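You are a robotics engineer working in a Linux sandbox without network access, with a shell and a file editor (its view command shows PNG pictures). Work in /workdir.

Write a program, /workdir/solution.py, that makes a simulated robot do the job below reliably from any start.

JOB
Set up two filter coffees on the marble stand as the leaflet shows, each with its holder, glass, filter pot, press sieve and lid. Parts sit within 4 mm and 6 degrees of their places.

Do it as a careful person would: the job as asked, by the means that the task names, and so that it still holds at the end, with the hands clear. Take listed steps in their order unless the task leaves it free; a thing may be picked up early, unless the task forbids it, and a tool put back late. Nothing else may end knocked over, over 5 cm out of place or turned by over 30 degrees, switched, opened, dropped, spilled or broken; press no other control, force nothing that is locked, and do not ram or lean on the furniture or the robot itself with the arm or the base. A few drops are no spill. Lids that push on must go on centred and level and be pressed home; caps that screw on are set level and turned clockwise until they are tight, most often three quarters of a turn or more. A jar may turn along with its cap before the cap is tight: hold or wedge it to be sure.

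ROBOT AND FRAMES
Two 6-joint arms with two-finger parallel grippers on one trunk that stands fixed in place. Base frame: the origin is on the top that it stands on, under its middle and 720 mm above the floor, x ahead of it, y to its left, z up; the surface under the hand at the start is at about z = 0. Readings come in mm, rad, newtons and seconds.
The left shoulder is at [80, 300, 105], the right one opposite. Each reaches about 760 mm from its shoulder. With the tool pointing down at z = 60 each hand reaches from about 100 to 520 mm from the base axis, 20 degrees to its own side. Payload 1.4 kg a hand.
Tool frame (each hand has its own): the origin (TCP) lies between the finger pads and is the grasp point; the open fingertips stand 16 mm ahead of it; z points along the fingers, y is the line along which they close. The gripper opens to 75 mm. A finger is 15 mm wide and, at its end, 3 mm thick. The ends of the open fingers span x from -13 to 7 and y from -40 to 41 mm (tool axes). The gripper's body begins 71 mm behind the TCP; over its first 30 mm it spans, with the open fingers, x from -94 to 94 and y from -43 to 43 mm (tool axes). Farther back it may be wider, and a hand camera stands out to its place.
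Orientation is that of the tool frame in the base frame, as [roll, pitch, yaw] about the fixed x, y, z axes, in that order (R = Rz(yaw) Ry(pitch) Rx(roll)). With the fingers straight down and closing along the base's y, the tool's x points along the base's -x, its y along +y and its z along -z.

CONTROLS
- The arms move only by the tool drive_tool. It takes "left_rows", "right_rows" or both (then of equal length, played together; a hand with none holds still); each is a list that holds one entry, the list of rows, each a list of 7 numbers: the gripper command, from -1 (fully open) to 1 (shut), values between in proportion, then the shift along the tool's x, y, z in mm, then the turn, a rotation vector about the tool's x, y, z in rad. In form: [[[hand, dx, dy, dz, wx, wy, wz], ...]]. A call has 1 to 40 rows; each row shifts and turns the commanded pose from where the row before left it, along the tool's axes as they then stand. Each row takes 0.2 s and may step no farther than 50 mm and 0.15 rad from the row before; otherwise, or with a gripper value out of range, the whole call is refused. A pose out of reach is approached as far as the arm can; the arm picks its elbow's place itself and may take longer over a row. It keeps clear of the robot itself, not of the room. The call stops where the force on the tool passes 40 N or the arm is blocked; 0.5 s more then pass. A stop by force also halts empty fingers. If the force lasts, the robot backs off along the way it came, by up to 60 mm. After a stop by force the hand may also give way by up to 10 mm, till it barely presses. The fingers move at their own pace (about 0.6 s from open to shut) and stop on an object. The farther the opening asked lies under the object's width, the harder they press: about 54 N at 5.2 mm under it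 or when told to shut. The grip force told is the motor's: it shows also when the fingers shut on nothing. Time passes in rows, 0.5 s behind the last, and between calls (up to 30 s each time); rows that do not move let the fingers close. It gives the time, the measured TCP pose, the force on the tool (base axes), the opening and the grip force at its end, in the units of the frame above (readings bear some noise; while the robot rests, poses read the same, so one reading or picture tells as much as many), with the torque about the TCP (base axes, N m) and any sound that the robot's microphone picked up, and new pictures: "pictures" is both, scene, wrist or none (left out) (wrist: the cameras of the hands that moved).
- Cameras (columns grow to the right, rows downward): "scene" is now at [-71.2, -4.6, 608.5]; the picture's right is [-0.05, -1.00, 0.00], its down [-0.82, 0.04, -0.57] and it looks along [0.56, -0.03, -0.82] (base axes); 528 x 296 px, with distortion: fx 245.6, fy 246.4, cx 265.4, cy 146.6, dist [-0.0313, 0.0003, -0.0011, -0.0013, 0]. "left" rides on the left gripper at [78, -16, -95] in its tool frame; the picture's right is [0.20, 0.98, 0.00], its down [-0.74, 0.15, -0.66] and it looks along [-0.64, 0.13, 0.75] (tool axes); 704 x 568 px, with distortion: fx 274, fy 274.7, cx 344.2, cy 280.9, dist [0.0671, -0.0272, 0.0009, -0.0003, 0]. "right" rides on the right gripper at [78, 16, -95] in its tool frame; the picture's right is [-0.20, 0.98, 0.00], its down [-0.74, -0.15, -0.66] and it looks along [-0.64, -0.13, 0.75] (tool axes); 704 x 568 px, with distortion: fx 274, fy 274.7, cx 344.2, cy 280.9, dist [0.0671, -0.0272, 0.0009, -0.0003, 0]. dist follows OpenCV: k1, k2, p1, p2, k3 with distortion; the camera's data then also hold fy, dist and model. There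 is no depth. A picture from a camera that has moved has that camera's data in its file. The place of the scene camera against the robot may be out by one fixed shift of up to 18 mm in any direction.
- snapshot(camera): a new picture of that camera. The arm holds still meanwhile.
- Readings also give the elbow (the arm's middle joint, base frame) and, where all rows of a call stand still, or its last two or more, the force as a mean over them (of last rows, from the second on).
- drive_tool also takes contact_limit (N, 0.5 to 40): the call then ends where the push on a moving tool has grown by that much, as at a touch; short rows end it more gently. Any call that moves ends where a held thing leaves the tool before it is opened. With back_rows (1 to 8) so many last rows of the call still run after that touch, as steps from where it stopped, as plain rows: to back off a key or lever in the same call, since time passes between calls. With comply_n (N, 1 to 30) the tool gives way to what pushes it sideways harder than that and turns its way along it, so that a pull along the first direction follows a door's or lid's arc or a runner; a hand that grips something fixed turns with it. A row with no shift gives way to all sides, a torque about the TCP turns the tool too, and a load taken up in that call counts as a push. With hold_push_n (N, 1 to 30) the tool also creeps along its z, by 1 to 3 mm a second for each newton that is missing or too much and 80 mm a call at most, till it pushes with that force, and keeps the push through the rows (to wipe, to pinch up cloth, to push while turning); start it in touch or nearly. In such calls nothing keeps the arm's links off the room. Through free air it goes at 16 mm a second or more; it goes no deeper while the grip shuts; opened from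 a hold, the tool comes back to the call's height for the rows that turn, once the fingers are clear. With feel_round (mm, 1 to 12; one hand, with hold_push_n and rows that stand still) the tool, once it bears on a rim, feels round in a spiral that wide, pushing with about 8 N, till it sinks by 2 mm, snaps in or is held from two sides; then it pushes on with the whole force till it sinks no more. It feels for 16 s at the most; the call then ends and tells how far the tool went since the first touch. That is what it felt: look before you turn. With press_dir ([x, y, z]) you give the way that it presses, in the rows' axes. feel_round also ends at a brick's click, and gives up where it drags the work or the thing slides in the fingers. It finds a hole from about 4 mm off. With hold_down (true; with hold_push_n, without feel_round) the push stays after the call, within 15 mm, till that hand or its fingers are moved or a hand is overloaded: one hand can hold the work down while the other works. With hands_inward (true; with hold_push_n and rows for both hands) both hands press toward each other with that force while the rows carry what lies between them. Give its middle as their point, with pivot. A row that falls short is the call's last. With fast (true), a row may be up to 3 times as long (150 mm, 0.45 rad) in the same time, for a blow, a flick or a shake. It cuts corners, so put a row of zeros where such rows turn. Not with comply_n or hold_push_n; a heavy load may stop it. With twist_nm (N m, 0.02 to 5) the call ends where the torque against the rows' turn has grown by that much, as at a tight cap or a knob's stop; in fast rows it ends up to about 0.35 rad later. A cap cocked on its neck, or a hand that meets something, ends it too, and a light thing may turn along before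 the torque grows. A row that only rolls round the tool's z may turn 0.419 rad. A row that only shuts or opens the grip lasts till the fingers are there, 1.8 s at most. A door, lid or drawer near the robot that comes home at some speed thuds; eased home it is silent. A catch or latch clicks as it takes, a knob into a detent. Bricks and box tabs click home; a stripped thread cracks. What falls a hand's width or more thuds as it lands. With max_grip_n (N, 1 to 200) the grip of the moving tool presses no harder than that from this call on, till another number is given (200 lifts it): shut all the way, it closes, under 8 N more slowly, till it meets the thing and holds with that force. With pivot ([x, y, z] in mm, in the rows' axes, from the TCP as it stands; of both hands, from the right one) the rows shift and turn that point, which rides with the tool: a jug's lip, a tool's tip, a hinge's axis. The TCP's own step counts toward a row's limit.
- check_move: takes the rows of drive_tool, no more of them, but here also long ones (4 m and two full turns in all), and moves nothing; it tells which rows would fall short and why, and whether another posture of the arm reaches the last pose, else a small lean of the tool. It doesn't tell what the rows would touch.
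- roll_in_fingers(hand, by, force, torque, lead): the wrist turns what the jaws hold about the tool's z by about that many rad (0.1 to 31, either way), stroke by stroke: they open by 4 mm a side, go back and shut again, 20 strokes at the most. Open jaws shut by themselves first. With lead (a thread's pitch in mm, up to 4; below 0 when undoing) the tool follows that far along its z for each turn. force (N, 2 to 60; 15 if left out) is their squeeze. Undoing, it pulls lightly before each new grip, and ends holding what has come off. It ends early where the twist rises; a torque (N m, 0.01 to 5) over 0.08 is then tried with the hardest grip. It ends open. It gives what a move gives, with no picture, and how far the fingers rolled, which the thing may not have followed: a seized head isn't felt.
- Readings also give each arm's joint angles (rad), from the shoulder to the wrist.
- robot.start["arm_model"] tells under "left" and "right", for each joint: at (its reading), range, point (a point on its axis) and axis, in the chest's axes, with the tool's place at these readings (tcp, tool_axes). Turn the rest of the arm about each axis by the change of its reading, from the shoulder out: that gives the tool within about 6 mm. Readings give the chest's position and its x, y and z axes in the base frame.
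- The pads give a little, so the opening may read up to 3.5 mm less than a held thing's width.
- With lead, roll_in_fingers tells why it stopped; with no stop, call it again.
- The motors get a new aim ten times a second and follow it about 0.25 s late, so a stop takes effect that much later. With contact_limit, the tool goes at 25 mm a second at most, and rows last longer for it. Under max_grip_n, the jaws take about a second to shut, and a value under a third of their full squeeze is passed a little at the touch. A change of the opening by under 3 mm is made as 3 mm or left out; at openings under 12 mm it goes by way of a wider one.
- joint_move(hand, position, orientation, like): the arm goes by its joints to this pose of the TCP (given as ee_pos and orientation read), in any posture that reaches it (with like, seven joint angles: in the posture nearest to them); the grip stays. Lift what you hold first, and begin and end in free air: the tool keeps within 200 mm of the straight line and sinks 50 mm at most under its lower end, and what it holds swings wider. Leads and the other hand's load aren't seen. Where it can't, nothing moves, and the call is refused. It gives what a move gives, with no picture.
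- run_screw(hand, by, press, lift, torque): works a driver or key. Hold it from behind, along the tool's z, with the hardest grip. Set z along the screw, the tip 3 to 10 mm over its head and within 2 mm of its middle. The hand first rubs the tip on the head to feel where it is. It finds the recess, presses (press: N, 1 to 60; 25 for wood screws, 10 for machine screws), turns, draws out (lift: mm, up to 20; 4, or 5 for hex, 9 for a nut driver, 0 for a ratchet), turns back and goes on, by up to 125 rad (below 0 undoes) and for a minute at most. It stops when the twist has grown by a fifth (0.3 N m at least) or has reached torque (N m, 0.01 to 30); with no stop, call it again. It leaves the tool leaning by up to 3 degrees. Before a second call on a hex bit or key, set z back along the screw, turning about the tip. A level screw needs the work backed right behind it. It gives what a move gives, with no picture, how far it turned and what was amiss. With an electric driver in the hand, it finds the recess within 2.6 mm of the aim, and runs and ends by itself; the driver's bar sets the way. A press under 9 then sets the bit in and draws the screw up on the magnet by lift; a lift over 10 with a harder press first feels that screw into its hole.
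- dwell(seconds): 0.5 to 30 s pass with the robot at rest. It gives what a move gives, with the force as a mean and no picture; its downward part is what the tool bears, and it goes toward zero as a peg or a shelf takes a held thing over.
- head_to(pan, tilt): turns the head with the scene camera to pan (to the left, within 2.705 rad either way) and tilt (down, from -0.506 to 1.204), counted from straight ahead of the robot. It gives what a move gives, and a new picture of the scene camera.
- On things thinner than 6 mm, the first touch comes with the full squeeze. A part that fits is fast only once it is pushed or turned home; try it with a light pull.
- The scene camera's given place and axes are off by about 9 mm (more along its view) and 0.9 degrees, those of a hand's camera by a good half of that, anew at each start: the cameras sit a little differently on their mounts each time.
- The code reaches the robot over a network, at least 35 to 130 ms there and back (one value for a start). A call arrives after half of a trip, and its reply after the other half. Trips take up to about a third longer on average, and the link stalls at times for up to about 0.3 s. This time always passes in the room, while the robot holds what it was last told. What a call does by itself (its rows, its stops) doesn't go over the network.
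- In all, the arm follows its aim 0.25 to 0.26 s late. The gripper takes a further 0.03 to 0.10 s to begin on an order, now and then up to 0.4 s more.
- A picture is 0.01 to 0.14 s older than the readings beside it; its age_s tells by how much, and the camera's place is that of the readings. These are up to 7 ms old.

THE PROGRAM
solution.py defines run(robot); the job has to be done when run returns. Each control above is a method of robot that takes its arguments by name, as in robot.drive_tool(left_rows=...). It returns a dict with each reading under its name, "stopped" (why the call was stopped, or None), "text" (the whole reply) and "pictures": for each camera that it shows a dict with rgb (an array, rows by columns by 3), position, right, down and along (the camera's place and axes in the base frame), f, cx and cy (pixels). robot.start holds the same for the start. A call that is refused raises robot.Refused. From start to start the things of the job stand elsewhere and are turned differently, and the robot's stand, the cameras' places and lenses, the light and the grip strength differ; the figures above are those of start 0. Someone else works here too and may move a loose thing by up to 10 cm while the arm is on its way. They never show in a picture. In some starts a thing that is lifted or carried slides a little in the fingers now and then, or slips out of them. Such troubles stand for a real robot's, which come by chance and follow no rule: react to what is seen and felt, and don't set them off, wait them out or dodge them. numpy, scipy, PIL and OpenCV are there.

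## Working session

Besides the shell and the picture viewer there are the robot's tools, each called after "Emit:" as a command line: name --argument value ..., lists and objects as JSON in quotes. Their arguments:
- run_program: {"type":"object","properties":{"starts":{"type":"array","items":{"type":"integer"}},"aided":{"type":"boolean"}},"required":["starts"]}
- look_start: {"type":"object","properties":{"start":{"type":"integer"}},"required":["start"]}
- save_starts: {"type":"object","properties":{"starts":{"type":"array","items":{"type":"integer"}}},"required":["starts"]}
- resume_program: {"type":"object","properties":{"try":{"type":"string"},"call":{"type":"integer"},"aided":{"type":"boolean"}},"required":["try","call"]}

Start 0 reads:
time_s: 0.0
left_ee_pos: [398.6, 296.4, 113.6]
left_orientation: [-3.136, -0.017, -3.141]
left_ft_force: [0.0, -0.7, -0.4]
left_moment: [-0.02, 0.04, 0.01]
left_grip_width: 75.0
left_gripper_force: 0.1
left_joint angles: [0.007, 0.45, 0.0, 1.321, 1.389, 1.566, 0.007]
left_elbow: [195.0, 299.0, 343.0]
right_ee_pos: [173.1, -535.9, 120.4]
right_orientation: [-3.13, -0.002, -3.141]
right_ft_force: [0.9, -0.1, -1.0]
right_moment: [-0.03, 0.0, -0.01]
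right_grip_width: 75.0
right_gripper_force: 0.1
right_joint angles: [-0.979, 0.035, 0.0, 1.808, 1.29, 1.58, -0.977]
right_elbow: [76.0, -324.1, 368.9]
chest position: [0.2, 0.1, 105.1]
chest axes: [[1.0, 0.0, 0.0], [0.0, 1.0, 0.0], [0.0, 0.0, 1.0]]
head pan, tilt: [-0.052, 0.97]
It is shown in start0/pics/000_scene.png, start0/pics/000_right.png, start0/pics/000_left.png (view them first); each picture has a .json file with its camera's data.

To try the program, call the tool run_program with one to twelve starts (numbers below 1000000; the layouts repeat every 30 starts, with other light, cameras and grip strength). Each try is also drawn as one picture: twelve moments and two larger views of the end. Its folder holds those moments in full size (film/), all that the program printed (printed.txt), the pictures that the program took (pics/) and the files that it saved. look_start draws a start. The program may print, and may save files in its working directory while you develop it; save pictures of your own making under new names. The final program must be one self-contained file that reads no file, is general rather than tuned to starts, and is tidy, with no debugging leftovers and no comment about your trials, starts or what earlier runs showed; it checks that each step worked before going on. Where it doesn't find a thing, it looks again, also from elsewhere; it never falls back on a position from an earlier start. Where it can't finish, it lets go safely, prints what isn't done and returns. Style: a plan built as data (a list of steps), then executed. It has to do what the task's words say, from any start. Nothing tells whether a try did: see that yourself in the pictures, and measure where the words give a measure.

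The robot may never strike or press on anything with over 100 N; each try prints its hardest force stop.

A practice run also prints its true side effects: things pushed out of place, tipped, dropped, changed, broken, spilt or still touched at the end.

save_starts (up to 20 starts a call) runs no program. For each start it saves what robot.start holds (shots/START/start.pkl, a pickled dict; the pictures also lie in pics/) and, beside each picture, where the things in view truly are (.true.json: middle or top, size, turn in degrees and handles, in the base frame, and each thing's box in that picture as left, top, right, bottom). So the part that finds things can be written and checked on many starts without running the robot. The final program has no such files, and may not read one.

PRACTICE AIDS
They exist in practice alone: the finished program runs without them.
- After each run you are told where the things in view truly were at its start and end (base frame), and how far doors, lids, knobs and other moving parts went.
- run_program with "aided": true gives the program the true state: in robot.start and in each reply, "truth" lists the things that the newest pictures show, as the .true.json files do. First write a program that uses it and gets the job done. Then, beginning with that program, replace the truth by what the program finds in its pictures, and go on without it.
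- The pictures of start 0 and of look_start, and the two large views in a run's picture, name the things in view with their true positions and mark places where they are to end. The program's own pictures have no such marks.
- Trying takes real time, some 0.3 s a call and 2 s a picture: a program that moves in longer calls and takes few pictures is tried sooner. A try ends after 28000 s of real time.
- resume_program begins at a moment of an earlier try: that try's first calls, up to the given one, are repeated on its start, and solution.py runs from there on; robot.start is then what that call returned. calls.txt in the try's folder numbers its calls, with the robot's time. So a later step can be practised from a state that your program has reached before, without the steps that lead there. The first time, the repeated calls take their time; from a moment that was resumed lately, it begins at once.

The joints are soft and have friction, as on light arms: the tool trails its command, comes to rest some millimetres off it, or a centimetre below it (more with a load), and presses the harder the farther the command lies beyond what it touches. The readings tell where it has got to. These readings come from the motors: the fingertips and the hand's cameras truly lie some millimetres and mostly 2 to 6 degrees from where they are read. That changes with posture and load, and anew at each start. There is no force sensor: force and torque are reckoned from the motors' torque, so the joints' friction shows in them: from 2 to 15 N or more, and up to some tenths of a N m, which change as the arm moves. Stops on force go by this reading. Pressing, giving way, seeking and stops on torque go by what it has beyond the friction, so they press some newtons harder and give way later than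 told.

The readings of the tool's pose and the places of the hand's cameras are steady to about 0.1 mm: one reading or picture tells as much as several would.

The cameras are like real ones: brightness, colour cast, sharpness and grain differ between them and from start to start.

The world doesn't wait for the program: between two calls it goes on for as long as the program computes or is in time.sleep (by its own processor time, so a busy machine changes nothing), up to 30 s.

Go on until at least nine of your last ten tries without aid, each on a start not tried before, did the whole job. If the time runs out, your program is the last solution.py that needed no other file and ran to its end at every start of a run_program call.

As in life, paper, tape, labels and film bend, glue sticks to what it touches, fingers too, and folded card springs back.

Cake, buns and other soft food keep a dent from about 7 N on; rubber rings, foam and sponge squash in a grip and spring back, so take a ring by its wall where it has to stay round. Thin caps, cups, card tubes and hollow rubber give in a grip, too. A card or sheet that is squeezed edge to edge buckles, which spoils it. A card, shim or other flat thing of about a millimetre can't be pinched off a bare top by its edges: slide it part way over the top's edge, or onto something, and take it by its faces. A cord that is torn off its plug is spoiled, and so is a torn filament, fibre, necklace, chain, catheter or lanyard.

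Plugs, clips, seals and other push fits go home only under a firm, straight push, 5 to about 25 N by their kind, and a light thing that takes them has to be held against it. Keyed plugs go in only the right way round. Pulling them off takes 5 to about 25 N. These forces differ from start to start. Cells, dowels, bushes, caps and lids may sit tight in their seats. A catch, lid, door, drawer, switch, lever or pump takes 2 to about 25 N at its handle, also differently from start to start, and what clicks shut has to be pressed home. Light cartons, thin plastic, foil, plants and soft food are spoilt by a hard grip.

```bash
cd /workdir; ls -laR . | head -60; nproc; free -g; python3 -c "import sys; print(sys.version)"; python3 -c "import numpy, scipy, cv2, PIL; print(numpy.__version__, scipy.__version__, cv2.__version__, PIL.__version__)"; pip list 2>/dev/null
```

```text
.:
total 16
drwxr-xr-x  4 agent agent 4096 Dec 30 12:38 .
drwxr-xr-x 22 root  root  4096 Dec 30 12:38 ..
drwxr-xr-x  2 agent agent 4096 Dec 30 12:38 pics
drwxr-xr-x  3 agent agent 4096 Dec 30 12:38 start0

./pics:
total 8
drwxr-xr-x 2 agent agent 4096 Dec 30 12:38 .
drwxr-xr-x 4 agent agent 4096 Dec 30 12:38 ..

./start0:
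total 12
drwxr-xr-x 3 agent agent 4096 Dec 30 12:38 .
drwxr-xr-x 4 agent agent 4096 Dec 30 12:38 ..
drwxr-xr-x 2 agent agent 4096 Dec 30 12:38 pics

./start0/pics:
total 1256
drwxr-xr-x 2 agent agent   4096 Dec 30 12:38 .
drwxr-xr-x 3 agent agent   4096 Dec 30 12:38 ..
-rw-r--r-- 1 agent agent    275 Jan  1  1970 000_left.json
-rw-r--r-- 1 agent agent 490032 Jan  1  1970 000_left.png
-rw-r--r-- 1 agent agent    275 Jan  1  1970 000_right.json
-rw-r--r-- 1 agent agent 519461 Jan  1  1970 000_right.png
-rw-r--r-- 1 agent agent    275 Jan  1  1970 000_scene.json
-rw-r--r-- 1 agent agent 252334 Jan  1  1970 000_scene.png
2
               total        used        free      shared  buff/cache   available
Mem:               3           0           3           0           0           3
Swap:              0           0           0
3.13.15 (main, Aug  5 2026, 12:25:43) [GCC 15.3.0]
2.3.5 1.16.1 4.12.0 12.3.0
```

View /workdir/start0/pics/000_scene.png

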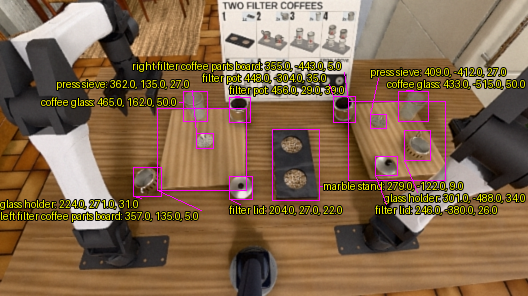

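View /workdir/start0/pics/000_left.png

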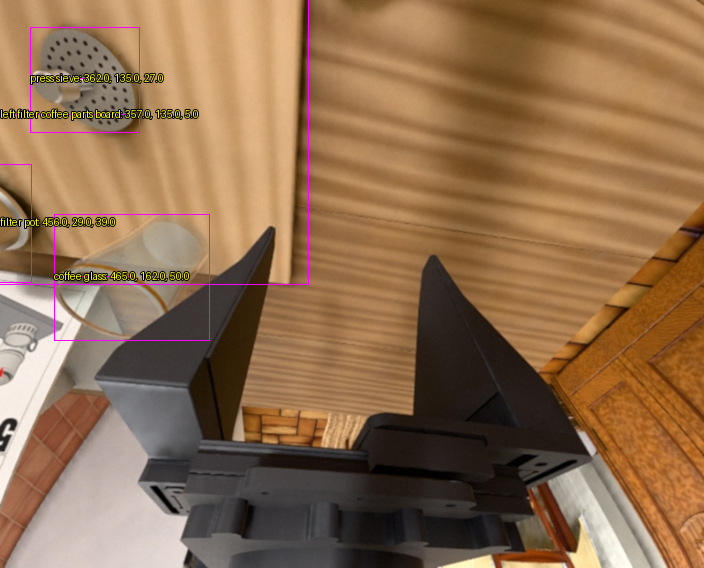

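View /workdir/start0/pics/000_right.png

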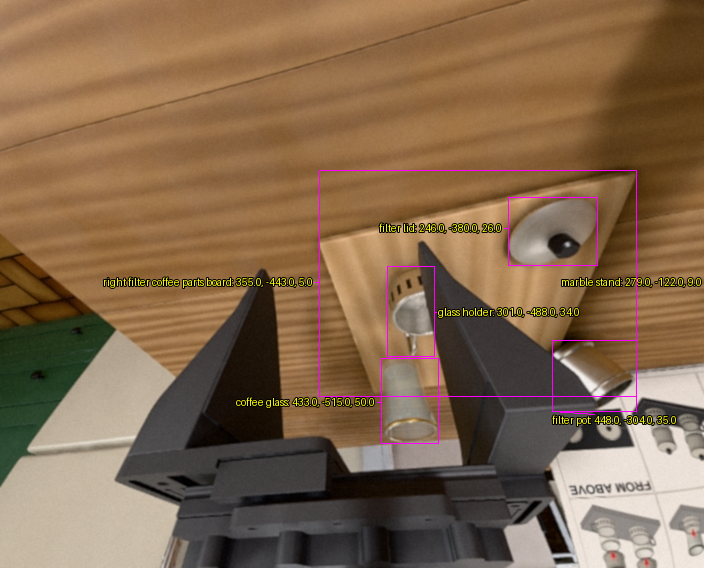

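Emit:
save_starts --starts '[0,1,2,3,4,5,6,7,8,9,10,11,12,13,14,15,16,17,18,19]'

```text
shots/0: start.pkl, pics/000_scene.true.json, pics/000_right.true.json, pics/000_left.true.json
shots/1: start.pkl, pics/000_scene.true.json, pics/000_right.true.json, pics/000_left.true.json
shots/2: start.pkl, pics/000_scene.true.json, pics/000_right.true.json, pics/000_left.true.json
shots/3: start.pkl, pics/000_scene.true.json, pics/000_right.true.json, pics/000_left.true.json
shots/4: start.pkl, pics/000_scene.true.json, pics/000_right.true.json, pics/000_left.true.json
shots/5: start.pkl, pics/000_scene.true.json, pics/000_right.true.json, pics/000_left.true.json
shots/6: start.pkl, pics/000_scene.true.json, pics/000_right.true.json, pics/000_left.true.json
shots/7: start.pkl, pics/000_scene.true.json, pics/000_right.true.json, pics/000_left.true.json
shots/8: start.pkl, pics/000_scene.true.json, pics/000_right.true.json, pics/000_left.true.json
shots/9: start.pkl, pics/000_scene.true.json, pics/000_right.true.json, pics/000_left.true.json
shots/10: start.pkl, pics/000_scene.true.json, pics/000_right.true.json, pics/000_left.true.json
shots/11: start.pkl, pics/000_scene.true.json, pics/000_right.true.json, pics/000_left.true.json
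shots/12: start.pkl, pics/000_scene.true.json, pics/000_right.true.json, pics/000_left.true.json
shots/13: start.pkl, pics/000_scene.true.json, pics/000_right.true.json, pics/000_left.true.json
shots/14: start.pkl, pics/000_scene.true.json, pics/000_right.true.json, pics/000_left.true.json
shots/15: start.pkl, pics/000_scene.true.json, pics/000_right.true.json, pics/000_left.true.json
shots/16: start.pkl, pics/000_scene.true.json, pics/000_right.true.json, pics/000_left.true.json
shots/17: start.pkl, pics/000_scene.true.json, pics/000_right.true.json, pics/000_left.true.json
shots/18: start.pkl, pics/000_scene.true.json, pics/000_right.true.json, pics/000_left.true.json
shots/19: start.pkl, pics/000_scene.true.json, pics/000_right.true.json, pics/000_left.true.json
```

```bash
cd /workdir; cat start0/pics/*.json; ls -R shots | head -40
```

```text
{"position": [322.8, 281.6, 209.9], "right": [-0.2031, 0.9792, -0.0002], "down": [0.7508, 0.1558, 0.6418], "along": [0.6285, 0.1302, -0.7669], "f": 274.0, "cx": 344.2, "cy": 280.9, "fy": 274.7, "dist": [0.0671, -0.0272, 0.0009, -0.0003, 0], "model": "radial", "age_s": 0.029}{"position": [95.7, -519.3, 215.2], "right": [0.2025, 0.9792, -0.0124], "down": [0.7406, -0.1449, 0.6562], "along": [0.6408, -0.142, -0.7545], "f": 274.0, "cx": 344.2, "cy": 280.9, "fy": 274.7, "dist": [0.0671, -0.0272, 0.0009, -0.0003, 0], "model": "radial", "age_s": 0.025}{"position": [-71.2, -4.6, 608.5], "right": [-0.0525, -0.9986, 0.0], "down": [-0.8238, 0.0433, -0.5652], "along": [0.5644, -0.0297, -0.8249], "f": 245.6, "cx": 265.4, "cy": 146.6, "fy": 246.4, "dist": [-0.0313, 0.0003, -0.0011, -0.0013, 0], "model": "radial", "age_s": 0.047}shots:
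0
1
10
11
12
13
14
15
16
17
18
19
2
3
4
5
6
7
8
9

shots/0:
pics
start.pkl

shots/0/pics:
000_left.json
000_left.png
000_left.true.json
000_right.json
000_right.png
000_right.true.json
000_scene.json
000_scene.png
000_scene.true.json

shots/1:
pics
start.pkl
```

Emit:
save_starts --starts '[20,21,22,23,24,25,26,27,28,29]'

```text
shots/20: start.pkl, pics/000_scene.true.json, pics/000_right.true.json, pics/000_left.true.json
shots/21: start.pkl, pics/000_scene.true.json, pics/000_right.true.json, pics/000_left.true.json
shots/22: start.pkl, pics/000_scene.true.json, pics/000_right.true.json, pics/000_left.true.json
shots/23: start.pkl, pics/000_scene.true.json, pics/000_right.true.json, pics/000_left.true.json
shots/24: start.pkl, pics/000_scene.true.json, pics/000_right.true.json, pics/000_left.true.json
shots/25: start.pkl, pics/000_scene.true.json, pics/000_right.true.json, pics/000_left.true.json
shots/26: start.pkl, pics/000_scene.true.json, pics/000_right.true.json, pics/000_left.true.json
shots/27: start.pkl, pics/000_scene.true.json, pics/000_right.true.json, pics/000_left.true.json
shots/28: start.pkl, pics/000_scene.true.json, pics/000_right.true.json, pics/000_left.true.json
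shots/29: start.pkl, pics/000_scene.true.json, pics/000_right.true.json, pics/000_left.true.json
```

```bash
cd /workdir; cat shots/0/pics/000_scene.true.json; echo; python3 -c "
import pickle
s=pickle.load(open('shots/0/start.pkl','rb'))
for k,v in s.items():
    if k=='pictures':
        for c,p in v.items(): print(c,{a:(b if a!='rgb' else b.shape) for a,b in p.items()})
    else: print(k,repr(v))
"
```

```text
{"time_s": 0.0, "things": [{"name": "marble stand", "centre": [279.0, -122.0, 9.0], "size": [220.0, 110.0, 17.0], "yaw": 178.0, "tilt": 0, "foot_top_z": [0.0, 17.0], "box": [272, 129, 319, 200]}, {"name": "glass holder", "centre": [224.0, 271.0, 31.0], "size": [79.0, 59.0, 48.0], "yaw": -166.0, "tilt": 14, "foot_top_z": [-2.0, 63.0], "box": [133, 167, 161, 196]}, {"name": "coffee glass", "centre": [465.0, 162.0, 50.0], "size": [58.0, 58.0, 80.0], "yaw": 37.0, "tilt": 0, "foot_top_z": [10.0, 90.0], "box": [183, 91, 207, 121]}, {"name": "filter pot", "centre": [456.0, 29.0, 39.0], "size": [65.0, 65.0, 58.0], "yaw": -168.0, "tilt": 0, "foot_top_z": [10.0, 68.0], "box": [229, 97, 250, 122]}, {"name": "press sieve", "centre": [362.0, 135.0, 27.0], "size": [49.0, 49.0, 34.0], "yaw": -90.0, "tilt": 0, "foot_top_z": [10.0, 44.0], "box": [196, 133, 213, 148]}, {"name": "filter lid", "centre": [204.0, 27.0, 22.0], "size": [60.0, 60.0, 32.0], "yaw": 31.0, "tilt": 16, "foot_top_z": [-4.0, 47.0], "box": [229, 176, 252, 199]}, {"name": "glass holder", "centre": [301.0, -488.0, 34.0], "size": [79.0, 59.0, 48.0], "yaw": -20.0, "tilt": 0, "foot_top_z": [10.0, 58.0], "box": [404, 130, 430, 160]}, {"name": "coffee glass", "centre": [433.0, -515.0, 50.0], "size": [58.0, 58.0, 80.0], "yaw": -151.0, "tilt": 0, "foot_top_z": [10.0, 90.0], "box": [398, 91, 428, 121]}, {"name": "filter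 pot", "centre": [448.0, -304.0, 35.0], "size": [65.0, 65.0, 58.0], "yaw": 130.0, "tilt": 20, "foot_top_z": [-8.0, 78.0], "box": [333, 96, 355, 122]}, {"name": "press sieve", "centre": [409.0, -412.0, 27.0], "size": [49.0, 49.0, 34.0], "yaw": -94.0, "tilt": 0, "foot_top_z": [10.0, 44.0], "box": [370, 114, 386, 128]}, {"name": "filter lid", "centre": [246.0, -380.0, 26.0], "size": [60.0, 60.0, 32.0], "yaw": -130.0, "tilt": 0, "foot_top_z": [10.0, 42.0], "box": [375, 156, 397, 175]}, {"name": "left filter coffee parts board", "centre": [357.0, 135.0, 5.0], "size": [240.0, 280.0, 10.0], "yaw": -90.0, "tilt": 0, "foot_top_z": [0.0, 10.0], "box": [157, 108, 246, 190]}, {"name": "right filter coffee parts board", "centre": [355.0, -443.0, 5.0], "size": [240.0, 280.0, 10.0], "yaw": -88.0, "tilt": 0, "foot_top_z": [0.0, 10.0], "box": [348, 101, 445, 180]}]}
stopped None
text 'time_s: 0.0\nleft_ee_pos: [398.6, 296.4, 113.6]\nleft_orientation: [-3.136, -0.017, -3.141]\nleft_ft_force: [0.0, -0.7, -0.4]\nleft_moment: [-0.02, 0.04, 0.01]\nleft_grip_width: 75.0\nleft_gripper_force: 0.1\nleft_joint angles: [0.007, 0.45, 0.0, 1.321, 1.389, 1.566, 0.007]\nleft_elbow: [195.0, 299.0, 343.0]\nright_ee_pos: [173.1, -535.9, 120.4]\nright_orientation: [-3.13, -0.002, -3.141]\nright_ft_force: [0.9, -0.1, -1.0]\nright_moment: [-0.03, 0.0, -0.01]\nright_grip_width: 75.0\nright_gripper_force: 0.1\nright_joint angles: [-0.979, 0.035, 0.0, 1.808, 1.29, 1.58, -0.977]\nright_elbow: [76.0, -324.1, 368.9]\nchest position: [0.2, 0.1, 105.1]\nchest axes: [[1.0, 0.0, 0.0], [0.0, 1.0, 0.0], [0.0, 0.0, 1.0]]\nhead pan, tilt: [-0.052, 0.97]'
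time_s 0.0
left_ee_pos [398.6, 296.4, 113.6]
left_orientation [-3.136, -0.017, -3.141]
left_ft_force [0.0, -0.7, -0.4]
left_moment [-0.02, 0.04, 0.01]
left_grip_width 75.0
left_gripper_force 0.1
left_joint angles [0.007, 0.45, 0.0, 1.321, 1.389, 1.566, 0.007]
left_elbow [195.0, 299.0, 343.0]
right_ee_pos [173.1, -535.9, 120.4]
right_orientation [-3.13, -0.002, -3.141]
right_ft_force [0.9, -0.1, -1.0]
right_moment [-0.03, 0.0, -0.01]
right_grip_width 75.0
right_gripper_force 0.1
right_joint angles [-0.979, 0.035, 0.0, 1.808, 1.29, 1.58, -0.977]
right_elbow [76.0, -324.1, 368.9]
chest position [0.2, 0.1, 105.1]
chest axes [[1.0, 0.0, 0.0], [0.0, 1.0, 0.0], [0.0, 0.0, 1.0]]
head pan, tilt [-0.052, 0.97]
scene {'position': array([-71.2,  -4.6, 608.5]), 'right': array([-0.0525, -0.9986,  0.    ]), 'down': array([-0.8238,  0.0433, -0.5652]), 'along': array([ 0.5644, -0.0297, -0.8249]), 'f': 245.6, 'cx': 265.4, 'cy': 146.6, 'fy': 246.4, 'dist': array([-0.0313,  0.0003, -0.0011, -0.0013,  0.    ]), 'model': 'radial', 'age_s': 0.047, 'rgb': (296, 528, 3)}
right {'position': array([  95.7, -519.3,  215.2]), 'right': array([ 0.2025,  0.9792, -0.0124]), 'down': array([ 0.7406, -0.1449,  0.6562]), 'along': array([ 0.6408, -0.142 , -0.7545]), 'f': 274.0, 'cx': 344.2, 'cy': 280.9, 'fy': 274.7, 'dist': array([ 0.0671, -0.0272,  0.0009, -0.0003,  0.    ]), 'model': 'radial', 'age_s': 0.025, 'rgb': (568, 704, 3)}
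left {'position': array([322.8, 281.6, 209.9]), 'right': array([-2.031e-01,  9.792e-01, -2.000e-04]), 'down': array([0.7508, 0.1558, 0.6418]), 'along': array([ 0.6285,  0.1302, -0.7669]), 'f': 274.0, 'cx': 344.2, 'cy': 280.9, 'fy': 274.7, 'dist': array([ 0.0671, -0.0272,  0.0009, -0.0003,  0.    ]), 'model': 'radial', 'age_s': 0.029, 'rgb': (568, 704, 3)}
arm_model {'left': {'at': [0.00716, 0.4496, 0.0, 1.32052, 1.38928, 1.56626, 0.00663], 'range': [[-2.58309, 3.01942], [-1.53589, 2.05949], [0.0, 0.0], [0.03491, 3.05433], [-1.53589, 1.53589], [0.03491, 3.10669], [-2.05949, 2.05949]], 'point': [[60.0, 300.0, -40.9], [80.0, 299.8, 0.0], [80.0, 299.8, 0.0], [194.8, 299.0, 237.8], [446.8, 297.2, 248.1], [484.9, 297.0, 173.4], [444.8, 297.1, 138.8]], 'axis': [[0.0, 0.0, -1.0], [0.0071, 1.0, 0.0], [0.0, 0.0, 0.0], [0.0071, 1.0, 0.0], [0.0071, 1.0, 0.0], [0.9998, -0.0071, -0.0178], [0.0179, 0.0044, 0.9998]], 'slides': [False, False, False, False, False, False, False], 'tcp': [398.5, 296.5, 8.6], 'tool_axes': [[-0.9998, 0.0006, 0.0179], [0.0005, 1.0, -0.0044], [-0.0179, -0.0044, -0.9998]]}, 'right': {'at': [-0.97843, 0.03491, 0.0, 1.80816, 1.2891, 1.57935, -0.97826], 'range': [[-2.58309, 3.01942], [-1.53589, 2.05949], [0.0, 0.0], [0.03491, 3.05433], [-1.53589, 1.53589], [0.03491, 3.10669], [-2.05949, 2.05949]], 'point': [[60.0, -300.0, -40.9], [71.2, -316.6, 0.0], [71.2, -316.6, 0.0], [76.3, -324.2, 263.9], [217.1, -533.4, 255.8], [239.5, -566.7, 182.2], [217.4, -534.4, 146.5]], 'axis': [[0.0, 0.0, 1.0], [0.8296, 0.5584, 0.0], [0.0, 0.0, 0.0], [0.8296, 0.5584, 0.0], [0.8296, 0.5584, 0.0], [-0.5584, 0.8295, -0.0094], [-0.0019, -0.0126, -0.9999]], 'slides': [False, False, False, False, False, False, False], 'tcp': [173.2, -536.0, 15.6], 'tool_axes': [[-1.0, 0.0002, 0.0019], [0.0002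, 0.9999, -0.0126], [-0.0019, -0.0126, -0.9999]]}}
```

```bash
cd /workdir; cat > /workdir/mont.py <<'EOF'
import sys
from PIL import Image
def mont(files, out, cols=2, scale=1.0):
    ims=[Image.open(f).convert('RGB') for f in files]
    ims=[im.resize((int(im.width*scale),int(im.height*scale)),Image.LANCZOS) for im in ims]
    w=max(i.width for i in ims);h=max(i.height for i in ims)
    rows=(len(ims)+cols-1)//cols
    M=Image.new('RGB',(w*cols,h*rows))
    for k,im in enumerate(ims): M.paste(im,((k%cols)*w,(k//cols)*h))
    M.save(out)
if __name__=='__main__':
    mont(sys.argv[4:],sys.argv[1],int(sys.argv[2]),float(sys.argv[3]))
EOF
mkdir -p v; python3 mont.py v/a.png 2 1.6 $(for i in 0 1 2 3 4 5; do echo shots/$i/pics/000_scene.png; done)
python3 - <<'EOF'
import json,pickle
for s in range(30):
    t=json.load(open(f'/workdir/shots/{s}/pics/000_scene.true.json'))['things']
    st=pickle.load(open(f'/workdir/shots/{s}/start.pkl','rb'))
    print(s, st['left_ee_pos'], st['right_ee_pos'], st['head pan, tilt'], st['pictures']['scene']['position'])
    if s<8:
      for o in t: print('   ',o['name'],o['centre'],o['size'],o['yaw'],o['tilt'],o['foot_top_z'])
EOF
```

```text
0 [398.6, 296.4, 113.6] [173.1, -535.9, 120.4] [-0.052, 0.97] [-71.2  -4.6 608.5]
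    marble stand [279.0, -122.0, 9.0] [220.0, 110.0, 17.0] 178.0 0 [0.0, 17.0]
    glass holder [224.0, 271.0, 31.0] [79.0, 59.0, 48.0] -166.0 14 [-2.0, 63.0]
    coffee glass [465.0, 162.0, 50.0] [58.0, 58.0, 80.0] 37.0 0 [10.0, 90.0]
    filter pot [456.0, 29.0, 39.0] [65.0, 65.0, 58.0] -168.0 0 [10.0, 68.0]
    press sieve [362.0, 135.0, 27.0] [49.0, 49.0, 34.0] -90.0 0 [10.0, 44.0]
    filter lid [204.0, 27.0, 22.0] [60.0, 60.0, 32.0] 31.0 16 [-4.0, 47.0]
    glass holder [301.0, -488.0, 34.0] [79.0, 59.0, 48.0] -20.0 0 [10.0, 58.0]
    coffee glass [433.0, -515.0, 50.0] [58.0, 58.0, 80.0] -151.0 0 [10.0, 90.0]
    filter pot [448.0, -304.0, 35.0] [65.0, 65.0, 58.0] 130.0 20 [-8.0, 78.0]
    press sieve [409.0, -412.0, 27.0] [49.0, 49.0, 34.0] -94.0 0 [10.0, 44.0]
    filter lid [246.0, -380.0, 26.0] [60.0, 60.0, 32.0] -130.0 0 [10.0, 42.0]
    left filter coffee parts board [357.0, 135.0, 5.0] [240.0, 280.0, 10.0] -90.0 0 [0.0, 10.0]
    right filter coffee parts board [355.0, -443.0, 5.0] [240.0, 280.0, 10.0] -88.0 0 [0.0, 10.0]
1 [396.9, 297.0, 106.9] [398.0, -297.0, 119.0] [0.178, 1.037] [-78.3  14.6 602.7]
    marble stand [363.0, 88.0, 9.0] [220.0, 110.0, 17.0] -24.0 0 [0.0, 17.0]
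    coffee glass [417.0, 409.0, 50.0] [58.0, 58.0, 80.0] -51.0 0 [10.0, 90.0]
    filter pot [308.0, 463.0, 34.0] [65.0, 65.0, 58.0] 10.0 17 [-4.0, 72.0]
    press sieve [344.0, 232.0, 27.0] [49.0, 49.0, 34.0] 6.0 0 [10.0, 44.0]
    filter lid [183.0, 264.0, 16.0] [60.0, 60.0, 32.0] 100.0 0 [0.0, 32.0]
    glass holder [281.0, -271.0, 34.0] [79.0, 59.0, 48.0] 122.0 0 [10.0, 58.0]
    coffee glass [485.0, -375.0, 27.0] [58.0, 58.0, 80.0] -6.0 86 [-10.0, 63.0]
    filter pot [378.0, -111.0, 39.0] [65.0, 65.0, 58.0] -6.0 0 [10.0, 68.0]
    press sieve [356.0, -200.0, 27.0] [49.0, 49.0, 34.0] -81.0 0 [10.0, 44.0]
    filter lid [207.0, -179.0, 26.0] [60.0, 60.0, 32.0] -29.0 0 [10.0, 42.0]
    left filter coffee parts board [354.0, 324.0, 5.0] [240.0, 280.0, 10.0] -88.0 0 [0.0, 10.0]
    right filter coffee parts board [351.0, -201.0, 5.0] [240.0, 280.0, 10.0] -81.0 0 [0.0, 10.0]
    filter coffee leaflet [624.0, 19.0, 133.0] [420.0, 193.0, 265.0] -89.0 0 [0.0, 265.0]
2 [397.3, 297.0, 114.4] [397.3, -297.3, 121.3] [0.061, 1.038] [-77.3   5.  602.6]
    marble stand [329.0, 0.0, 9.0] [220.0, 110.0, 17.0] -13.0 0 [0.0, 17.0]
    glass holder [215.0, 366.0, 34.0] [79.0, 59.0, 48.0] 52.0 0 [10.0, 58.0]
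    coffee glass [384.0, 441.0, 27.0] [58.0, 58.0, 80.0] -25.0 86 [-16.0, 70.0]
    filter pot [289.0, 152.0, 39.0] [65.0, 65.0, 58.0] 18.0 0 [10.0, 68.0]
    press sieve [442.0, 304.0, 27.0] [49.0, 49.0, 34.0] -144.0 0 [10.0, 44.0]
    filter lid [182.0, 257.0, 26.0] [60.0, 60.0, 32.0] -57.0 0 [10.0, 42.0]
    glass holder [239.0, -360.0, 34.0] [79.0, 59.0, 48.0] 66.0 18 [-3.0, 71.0]
    coffee glass [417.0, -292.0, 50.0] [58.0, 58.0, 80.0] 71.0 0 [10.0, 90.0]
    filter pot [342.0, -153.0, 39.0] [65.0, 65.0, 58.0] -48.0 0 [10.0, 68.0]
    press sieve [337.0, -376.0, 23.0] [49.0, 49.0, 34.0] 83.0 18 [-1.0, 48.0]
    filter lid [182.0, -228.0, 26.0] [60.0, 60.0, 32.0] 85.0 0 [10.0, 42.0]
    left filter coffee parts board [291.0, 265.0, 5.0] [240.0, 280.0, 10.0] -106.0 0 [0.0, 10.0]
    right filter coffee parts board [305.0, -240.0, 5.0] [240.0, 280.0, 10.0] -93.0 0 [0.0, 10.0]
    filter coffee leaflet [572.0, 20.0, 133.0] [420.0, 193.0, 265.0] -90.0 0 [0.0, 265.0]
3 [395.7, 296.9, 114.9] [398.4, -296.6, 120.5] [-0.19, 0.937] [-70.  -17.3 611.4]
    marble stand [288.0, -34.0, 9.0] [220.0, 110.0, 17.0] -169.0 0 [0.0, 17.0]
    glass holder [235.0, 325.0, 34.0] [79.0, 59.0, 48.0] -153.0 0 [10.0, 58.0]
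    coffee glass [324.0, 122.0, 50.0] [58.0, 58.0, 80.0] 60.0 0 [10.0, 90.0]
    filter pot [447.0, 134.0, 39.0] [65.0, 65.0, 58.0] 91.0 0 [10.0, 68.0]
    press sieve [468.0, 221.0, 27.0] [49.0, 49.0, 34.0] 151.0 0 [10.0, 44.0]
    filter lid [213.0, 179.0, 26.0] [60.0, 60.0, 32.0] 175.0 0 [10.0, 42.0]
    glass holder [281.0, -349.0, 34.0] [79.0, 59.0, 48.0] -92.0 0 [10.0, 58.0]
    coffee glass [451.0, -490.0, 27.0] [58.0, 58.0, 80.0] 157.0 86 [-10.0, 63.0]
    filter pot [464.0, -182.0, 39.0] [65.0, 65.0, 58.0] -92.0 0 [10.0, 68.0]
    press sieve [486.0, -309.0, 27.0] [49.0, 49.0, 34.0] 157.0 0 [10.0, 44.0]
    filter lid [207.0, -238.0, 22.0] [60.0, 60.0, 32.0] 75.0 18 [-4.0, 49.0]
    right filter coffee parts board [358.0, -292.0, 5.0] [240.0, 280.0, 10.0] -92.0 0 [0.0, 10.0]
    left filter coffee parts board [337.0, 222.0, 5.0] [240.0, 280.0, 10.0] -94.0 0 [0.0, 10.0]
    filter coffee leaflet [622.0, -30.0, 133.0] [420.0, 193.0, 265.0] -90.0 0 [0.0, 265.0]
4 [397.6, 296.8, 113.8] [397.6, -297.4, 121.4] [0.127, 1.098] [-83.3   9.9 597.9]
    marble stand [356.0, -28.0, 9.0] [220.0, 110.0, 17.0] -151.0 0 [0.0, 17.0]
    glass holder [288.0, 361.0, 34.0] [79.0, 59.0, 48.0] 74.0 0 [10.0, 58.0]
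    coffee glass [386.0, 230.0, 50.0] [58.0, 58.0, 80.0] 77.0 0 [10.0, 90.0]
    filter pot [404.0, 132.0, 39.0] [65.0, 65.0, 58.0] -14.0 0 [10.0, 68.0]
    press sieve [439.0, 369.0, 23.0] [49.0, 49.0, 34.0] 95.0 18 [-1.0, 48.0]
    filter lid [258.0, 212.0, 26.0] [60.0, 60.0, 32.0] 93.0 0 [10.0, 42.0]
    glass holder [174.0, -229.0, 28.0] [79.0, 59.0, 48.0] 125.0 12 [-5.0, 61.0]
    coffee glass [530.0, -464.0, 27.0] [58.0, 58.0, 80.0] 7.0 86 [-14.0, 69.0]
    filter pot [478.0, -294.0, 39.0] [65.0, 65.0, 58.0] -174.0 0 [10.0, 68.0]
    press sieve [405.0, -219.0, 27.0] [49.0, 49.0, 34.0] -30.0 0 [10.0, 44.0]
    filter lid [287.0, -337.0, 26.0] [60.0, 60.0, 32.0] 134.0 0 [10.0, 42.0]
    right filter coffee parts board [349.0, -283.0, 5.0] [240.0, 280.0, 10.0] -85.0 0 [0.0, 10.0]
    left filter coffee parts board [357.0, 235.0, 5.0] [240.0, 280.0, 10.0] -90.0 0 [0.0, 10.0]
    filter coffee leaflet [622.0, -30.0, 133.0] [420.0, 193.0, 265.0] -90.0 0 [0.0, 265.0]
5 [259.4, 477.2, 113.3] [398.2, -297.3, 120.6] [0.218, 0.92] [-69.1  20.2 613. ]
    marble stand [356.0, 89.0, 9.0] [220.0, 110.0, 17.0] 157.0 0 [0.0, 17.0]
    glass holder [163.0, 414.0, 27.0] [79.0, 59.0, 48.0] 162.0 12 [-6.0, 60.0]
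    coffee glass [548.0, 374.0, 27.0] [58.0, 58.0, 80.0] -96.0 86 [-10.0, 63.0]
    filter pot [434.0, 282.0, 39.0] [65.0, 65.0, 58.0] -168.0 0 [10.0, 68.0]
    press sieve [333.0, 250.0, 27.0] [49.0, 49.0, 34.0] 30.0 0 [10.0, 44.0]
    filter lid [251.0, 301.0, 26.0] [60.0, 60.0, 32.0] 6.0 0 [10.0, 42.0]
    glass holder [289.0, -331.0, 31.0] [79.0, 59.0, 48.0] 142.0 13 [-3.0, 65.0]
    coffee glass [422.0, -391.0, 27.0] [58.0, 58.0, 80.0] -165.0 86 [-15.0, 70.0]
    filter pot [516.0, -241.0, 34.0] [65.0, 65.0, 58.0] -82.0 18 [-4.0, 73.0]
    press sieve [405.0, -217.0, 27.0] [49.0, 49.0, 34.0] -19.0 0 [10.0, 44.0]
    filter lid [204.0, -175.0, 23.0] [60.0, 60.0, 32.0] 99.0 18 [-4.0, 49.0]
    right filter coffee parts board [357.0, -195.0, 5.0] [240.0, 280.0, 10.0] -90.0 0 [0.0, 10.0]
    left filter coffee parts board [337.0, 333.0, 5.0] [240.0, 280.0, 10.0] -92.0 0 [0.0, 10.0]
    filter coffee leaflet [618.0, 92.0, 133.0] [420.0, 193.0, 265.0] -91.0 0 [0.0, 265.0]
6 [398.7, 296.8, 117.8] [398.8, -297.1, 126.2] [-0.286, 0.963] [-74.2 -25.3 609.1]
    marble stand [354.0, -98.0, 9.0] [220.0, 110.0, 17.0] -29.0 0 [0.0, 17.0]
    glass holder [214.0, 185.0, 34.0] [79.0, 59.0, 48.0] -138.0 0 [10.0, 58.0]
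    coffee glass [408.0, 266.0, 50.0] [58.0, 58.0, 80.0] 34.0 0 [10.0, 90.0]
    filter pot [476.0, 153.0, 39.0] [65.0, 65.0, 58.0] 1.0 0 [10.0, 68.0]
    press sieve [353.0, 54.0, 27.0] [49.0, 49.0, 34.0] -165.0 0 [10.0, 44.0]
    filter lid [265.0, 72.0, 26.0] [60.0, 60.0, 32.0] -127.0 0 [10.0, 42.0]
    glass holder [284.0, -465.0, 35.0] [79.0, 59.0, 48.0] 88.0 19 [-1.0, 71.0]
    coffee glass [328.0, -314.0, 50.0] [58.0, 58.0, 80.0] -71.0 0 [10.0, 90.0]
    filter pot [427.0, -335.0, 39.0] [65.0, 65.0, 58.0] 138.0 0 [10.0, 68.0]
    press sieve [368.0, -433.0, 27.0] [49.0, 49.0, 34.0] 155.0 0 [10.0, 44.0]
    filter lid [195.0, -242.0, 21.0] [60.0, 60.0, 32.0] -90.0 14 [-2.0, 44.0]
    right filter coffee parts board [357.0, -345.0, 5.0] [240.0, 280.0, 10.0] -90.0 0 [0.0, 10.0]
    left filter coffee parts board [358.0, 169.0, 5.0] [240.0, 280.0, 10.0] -85.0 0 [0.0, 10.0]
    filter coffee leaflet [622.0, -80.0, 133.0] [420.0, 193.0, 265.0] -90.0 0 [0.0, 265.0]
7 [395.9, 296.8, 113.7] [397.9, -297.5, 120.6] [0.138, 0.949] [-70.3  12.5 610.4]
    marble stand [331.0, 8.0, 9.0] [220.0, 110.0, 17.0] 171.0 0 [0.0, 17.0]
    glass holder [210.0, 340.0, 34.0] [79.0, 59.0, 48.0] 137.0 0 [10.0, 58.0]
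    coffee glass [466.0, 464.0, 27.0] [58.0, 58.0, 80.0] -175.0 86 [-15.0, 70.0]
    filter pot [420.0, 180.0, 39.0] [65.0, 65.0, 58.0] -1.0 0 [10.0, 68.0]
    press sieve [362.0, 271.0, 27.0] [49.0, 49.0, 34.0] -87.0 0 [10.0, 44.0]
    filter lid [236.0, 199.0, 26.0] [60.0, 60.0, 32.0] 31.0 0 [10.0, 42.0]
    glass holder [284.0, -322.0, 34.0] [79.0, 59.0, 48.0] -86.0 0 [10.0, 58.0]
    coffee glass [564.0, -234.0, 27.0] [58.0, 58.0, 80.0] 100.0 86 [-13.0, 67.0]
    filter pot [417.0, -117.0, 35.0] [65.0, 65.0, 58.0] 168.0 22 [-7.0, 77.0]
    press sieve [360.0, -256.0, 27.0] [49.0, 49.0, 34.0] -86.0 0 [10.0, 44.0]
    filter lid [235.0, -236.0, 26.0] [60.0, 60.0, 32.0] -10.0 0 [10.0, 42.0]
    left filter coffee parts board [357.0, 271.0, 5.0] [240.0, 280.0, 10.0] -87.0 0 [0.0, 10.0]
    right filter coffee parts board [355.0, -257.0, 5.0] [240.0, 280.0, 10.0] -86.0 0 [0.0, 10.0]
    filter coffee leaflet [622.0, 20.0, 133.0] [420.0, 193.0, 265.0] -90.0 0 [0.0, 265.0]
8 [397.0, 297.4, 113.5] [397.7, -297.2, 120.9] [0.134, 1.059] [-79.7  10.8 601. ]
9 [396.9, 296.7, 106.5] [181.0, -530.9, 118.6] [-0.258, 0.937] [-71.3 -23.4 611.4]
10 [398.2, 296.7, 103.9] [398.8, -296.8, 123.3] [-0.152, 1.009] [-75.4 -12.9 605.2]
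11 [397.7, 296.7, 122.9] [396.7, -296.9, 123.7] [0.105, 0.974] [-71.9   9.3 608.2]
12 [398.2, 296.8, 111.5] [398.3, -297.2, 120.6] [0.192, 0.993] [-74.7  16.5 606.4]
13 [397.4, 296.8, 113.3] [398.2, -296.6, 120.2] [0.248, 1.061] [-81.7  19.9 600.7]
14 [397.7, 297.3, 125.0] [395.6, -297.0, 122.9] [0.099, 1.012] [-75.3   8.5 604.7]
15 [229.3, 505.4, 105.6] [398.7, -296.8, 121.7] [-0.11, 0.942] [-69.3 -10.1 611. ]
16 [397.6, 297.3, 112.5] [397.6, -296.8, 119.1] [0.098, 0.874] [-63.8   9.5 617.4]
17 [397.5, 296.9, 114.0] [397.7, -296.9, 120.7] [-0.072, 1.154] [-88.4  -5.1 593.7]
18 [398.2, 297.3, 102.0] [240.6, -494.4, 120.2] [-0.084, 0.944] [-69.1  -7.6 610.9]
19 [397.9, 296.7, 108.9] [398.8, -297.6, 126.9] [-0.333, 1.089] [-86.2 -25.6 598.6]
20 [396.0, 296.9, 114.0] [398.7, -297.3, 119.0] [-0.021, 0.894] [-64.9  -2.1 615.5]
21 [396.2, 296.7, 113.4] [398.2, -297.4, 120.7] [0.051, 1.042] [-77.6   4.1 602.3]
22 [394.8, 298.5, 113.1] [397.8, -296.7, 119.8] [0.04, 1.117] [-84.6   3.  596.4]
23 [220.7, 511.1, 113.2] [398.1, -297.0, 120.7] [0.168, 0.82] [-60.8  16.8 622.8]
24 [397.4, 297.0, 113.6] [397.7, -297.2, 120.6] [0.332, 1.127] [-89.6  24.2 595.6]
25 [397.7, 296.9, 114.1] [397.4, -296.9, 121.5] [-0.152, 0.972] [-72.3 -13.4 608.3]
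26 [398.0, 296.9, 103.4] [177.4, -534.3, 121.9] [-0.075, 0.826] [-60.1  -7.6 622.2]
27 [396.8, 297.2, 113.1] [398.2, -296.5, 119.7] [-0.148, 0.965] [-71.7 -13.3 608.9]
28 [398.2, 296.6, 113.5] [398.1, -296.9, 120.8] [-0.093, 1.047] [-78.2  -7.7 602. ]
29 [225.2, 507.9, 113.4] [397.7, -297.1, 121.4] [0.246, 1.084] [-83.8  19.2 598.9]
```

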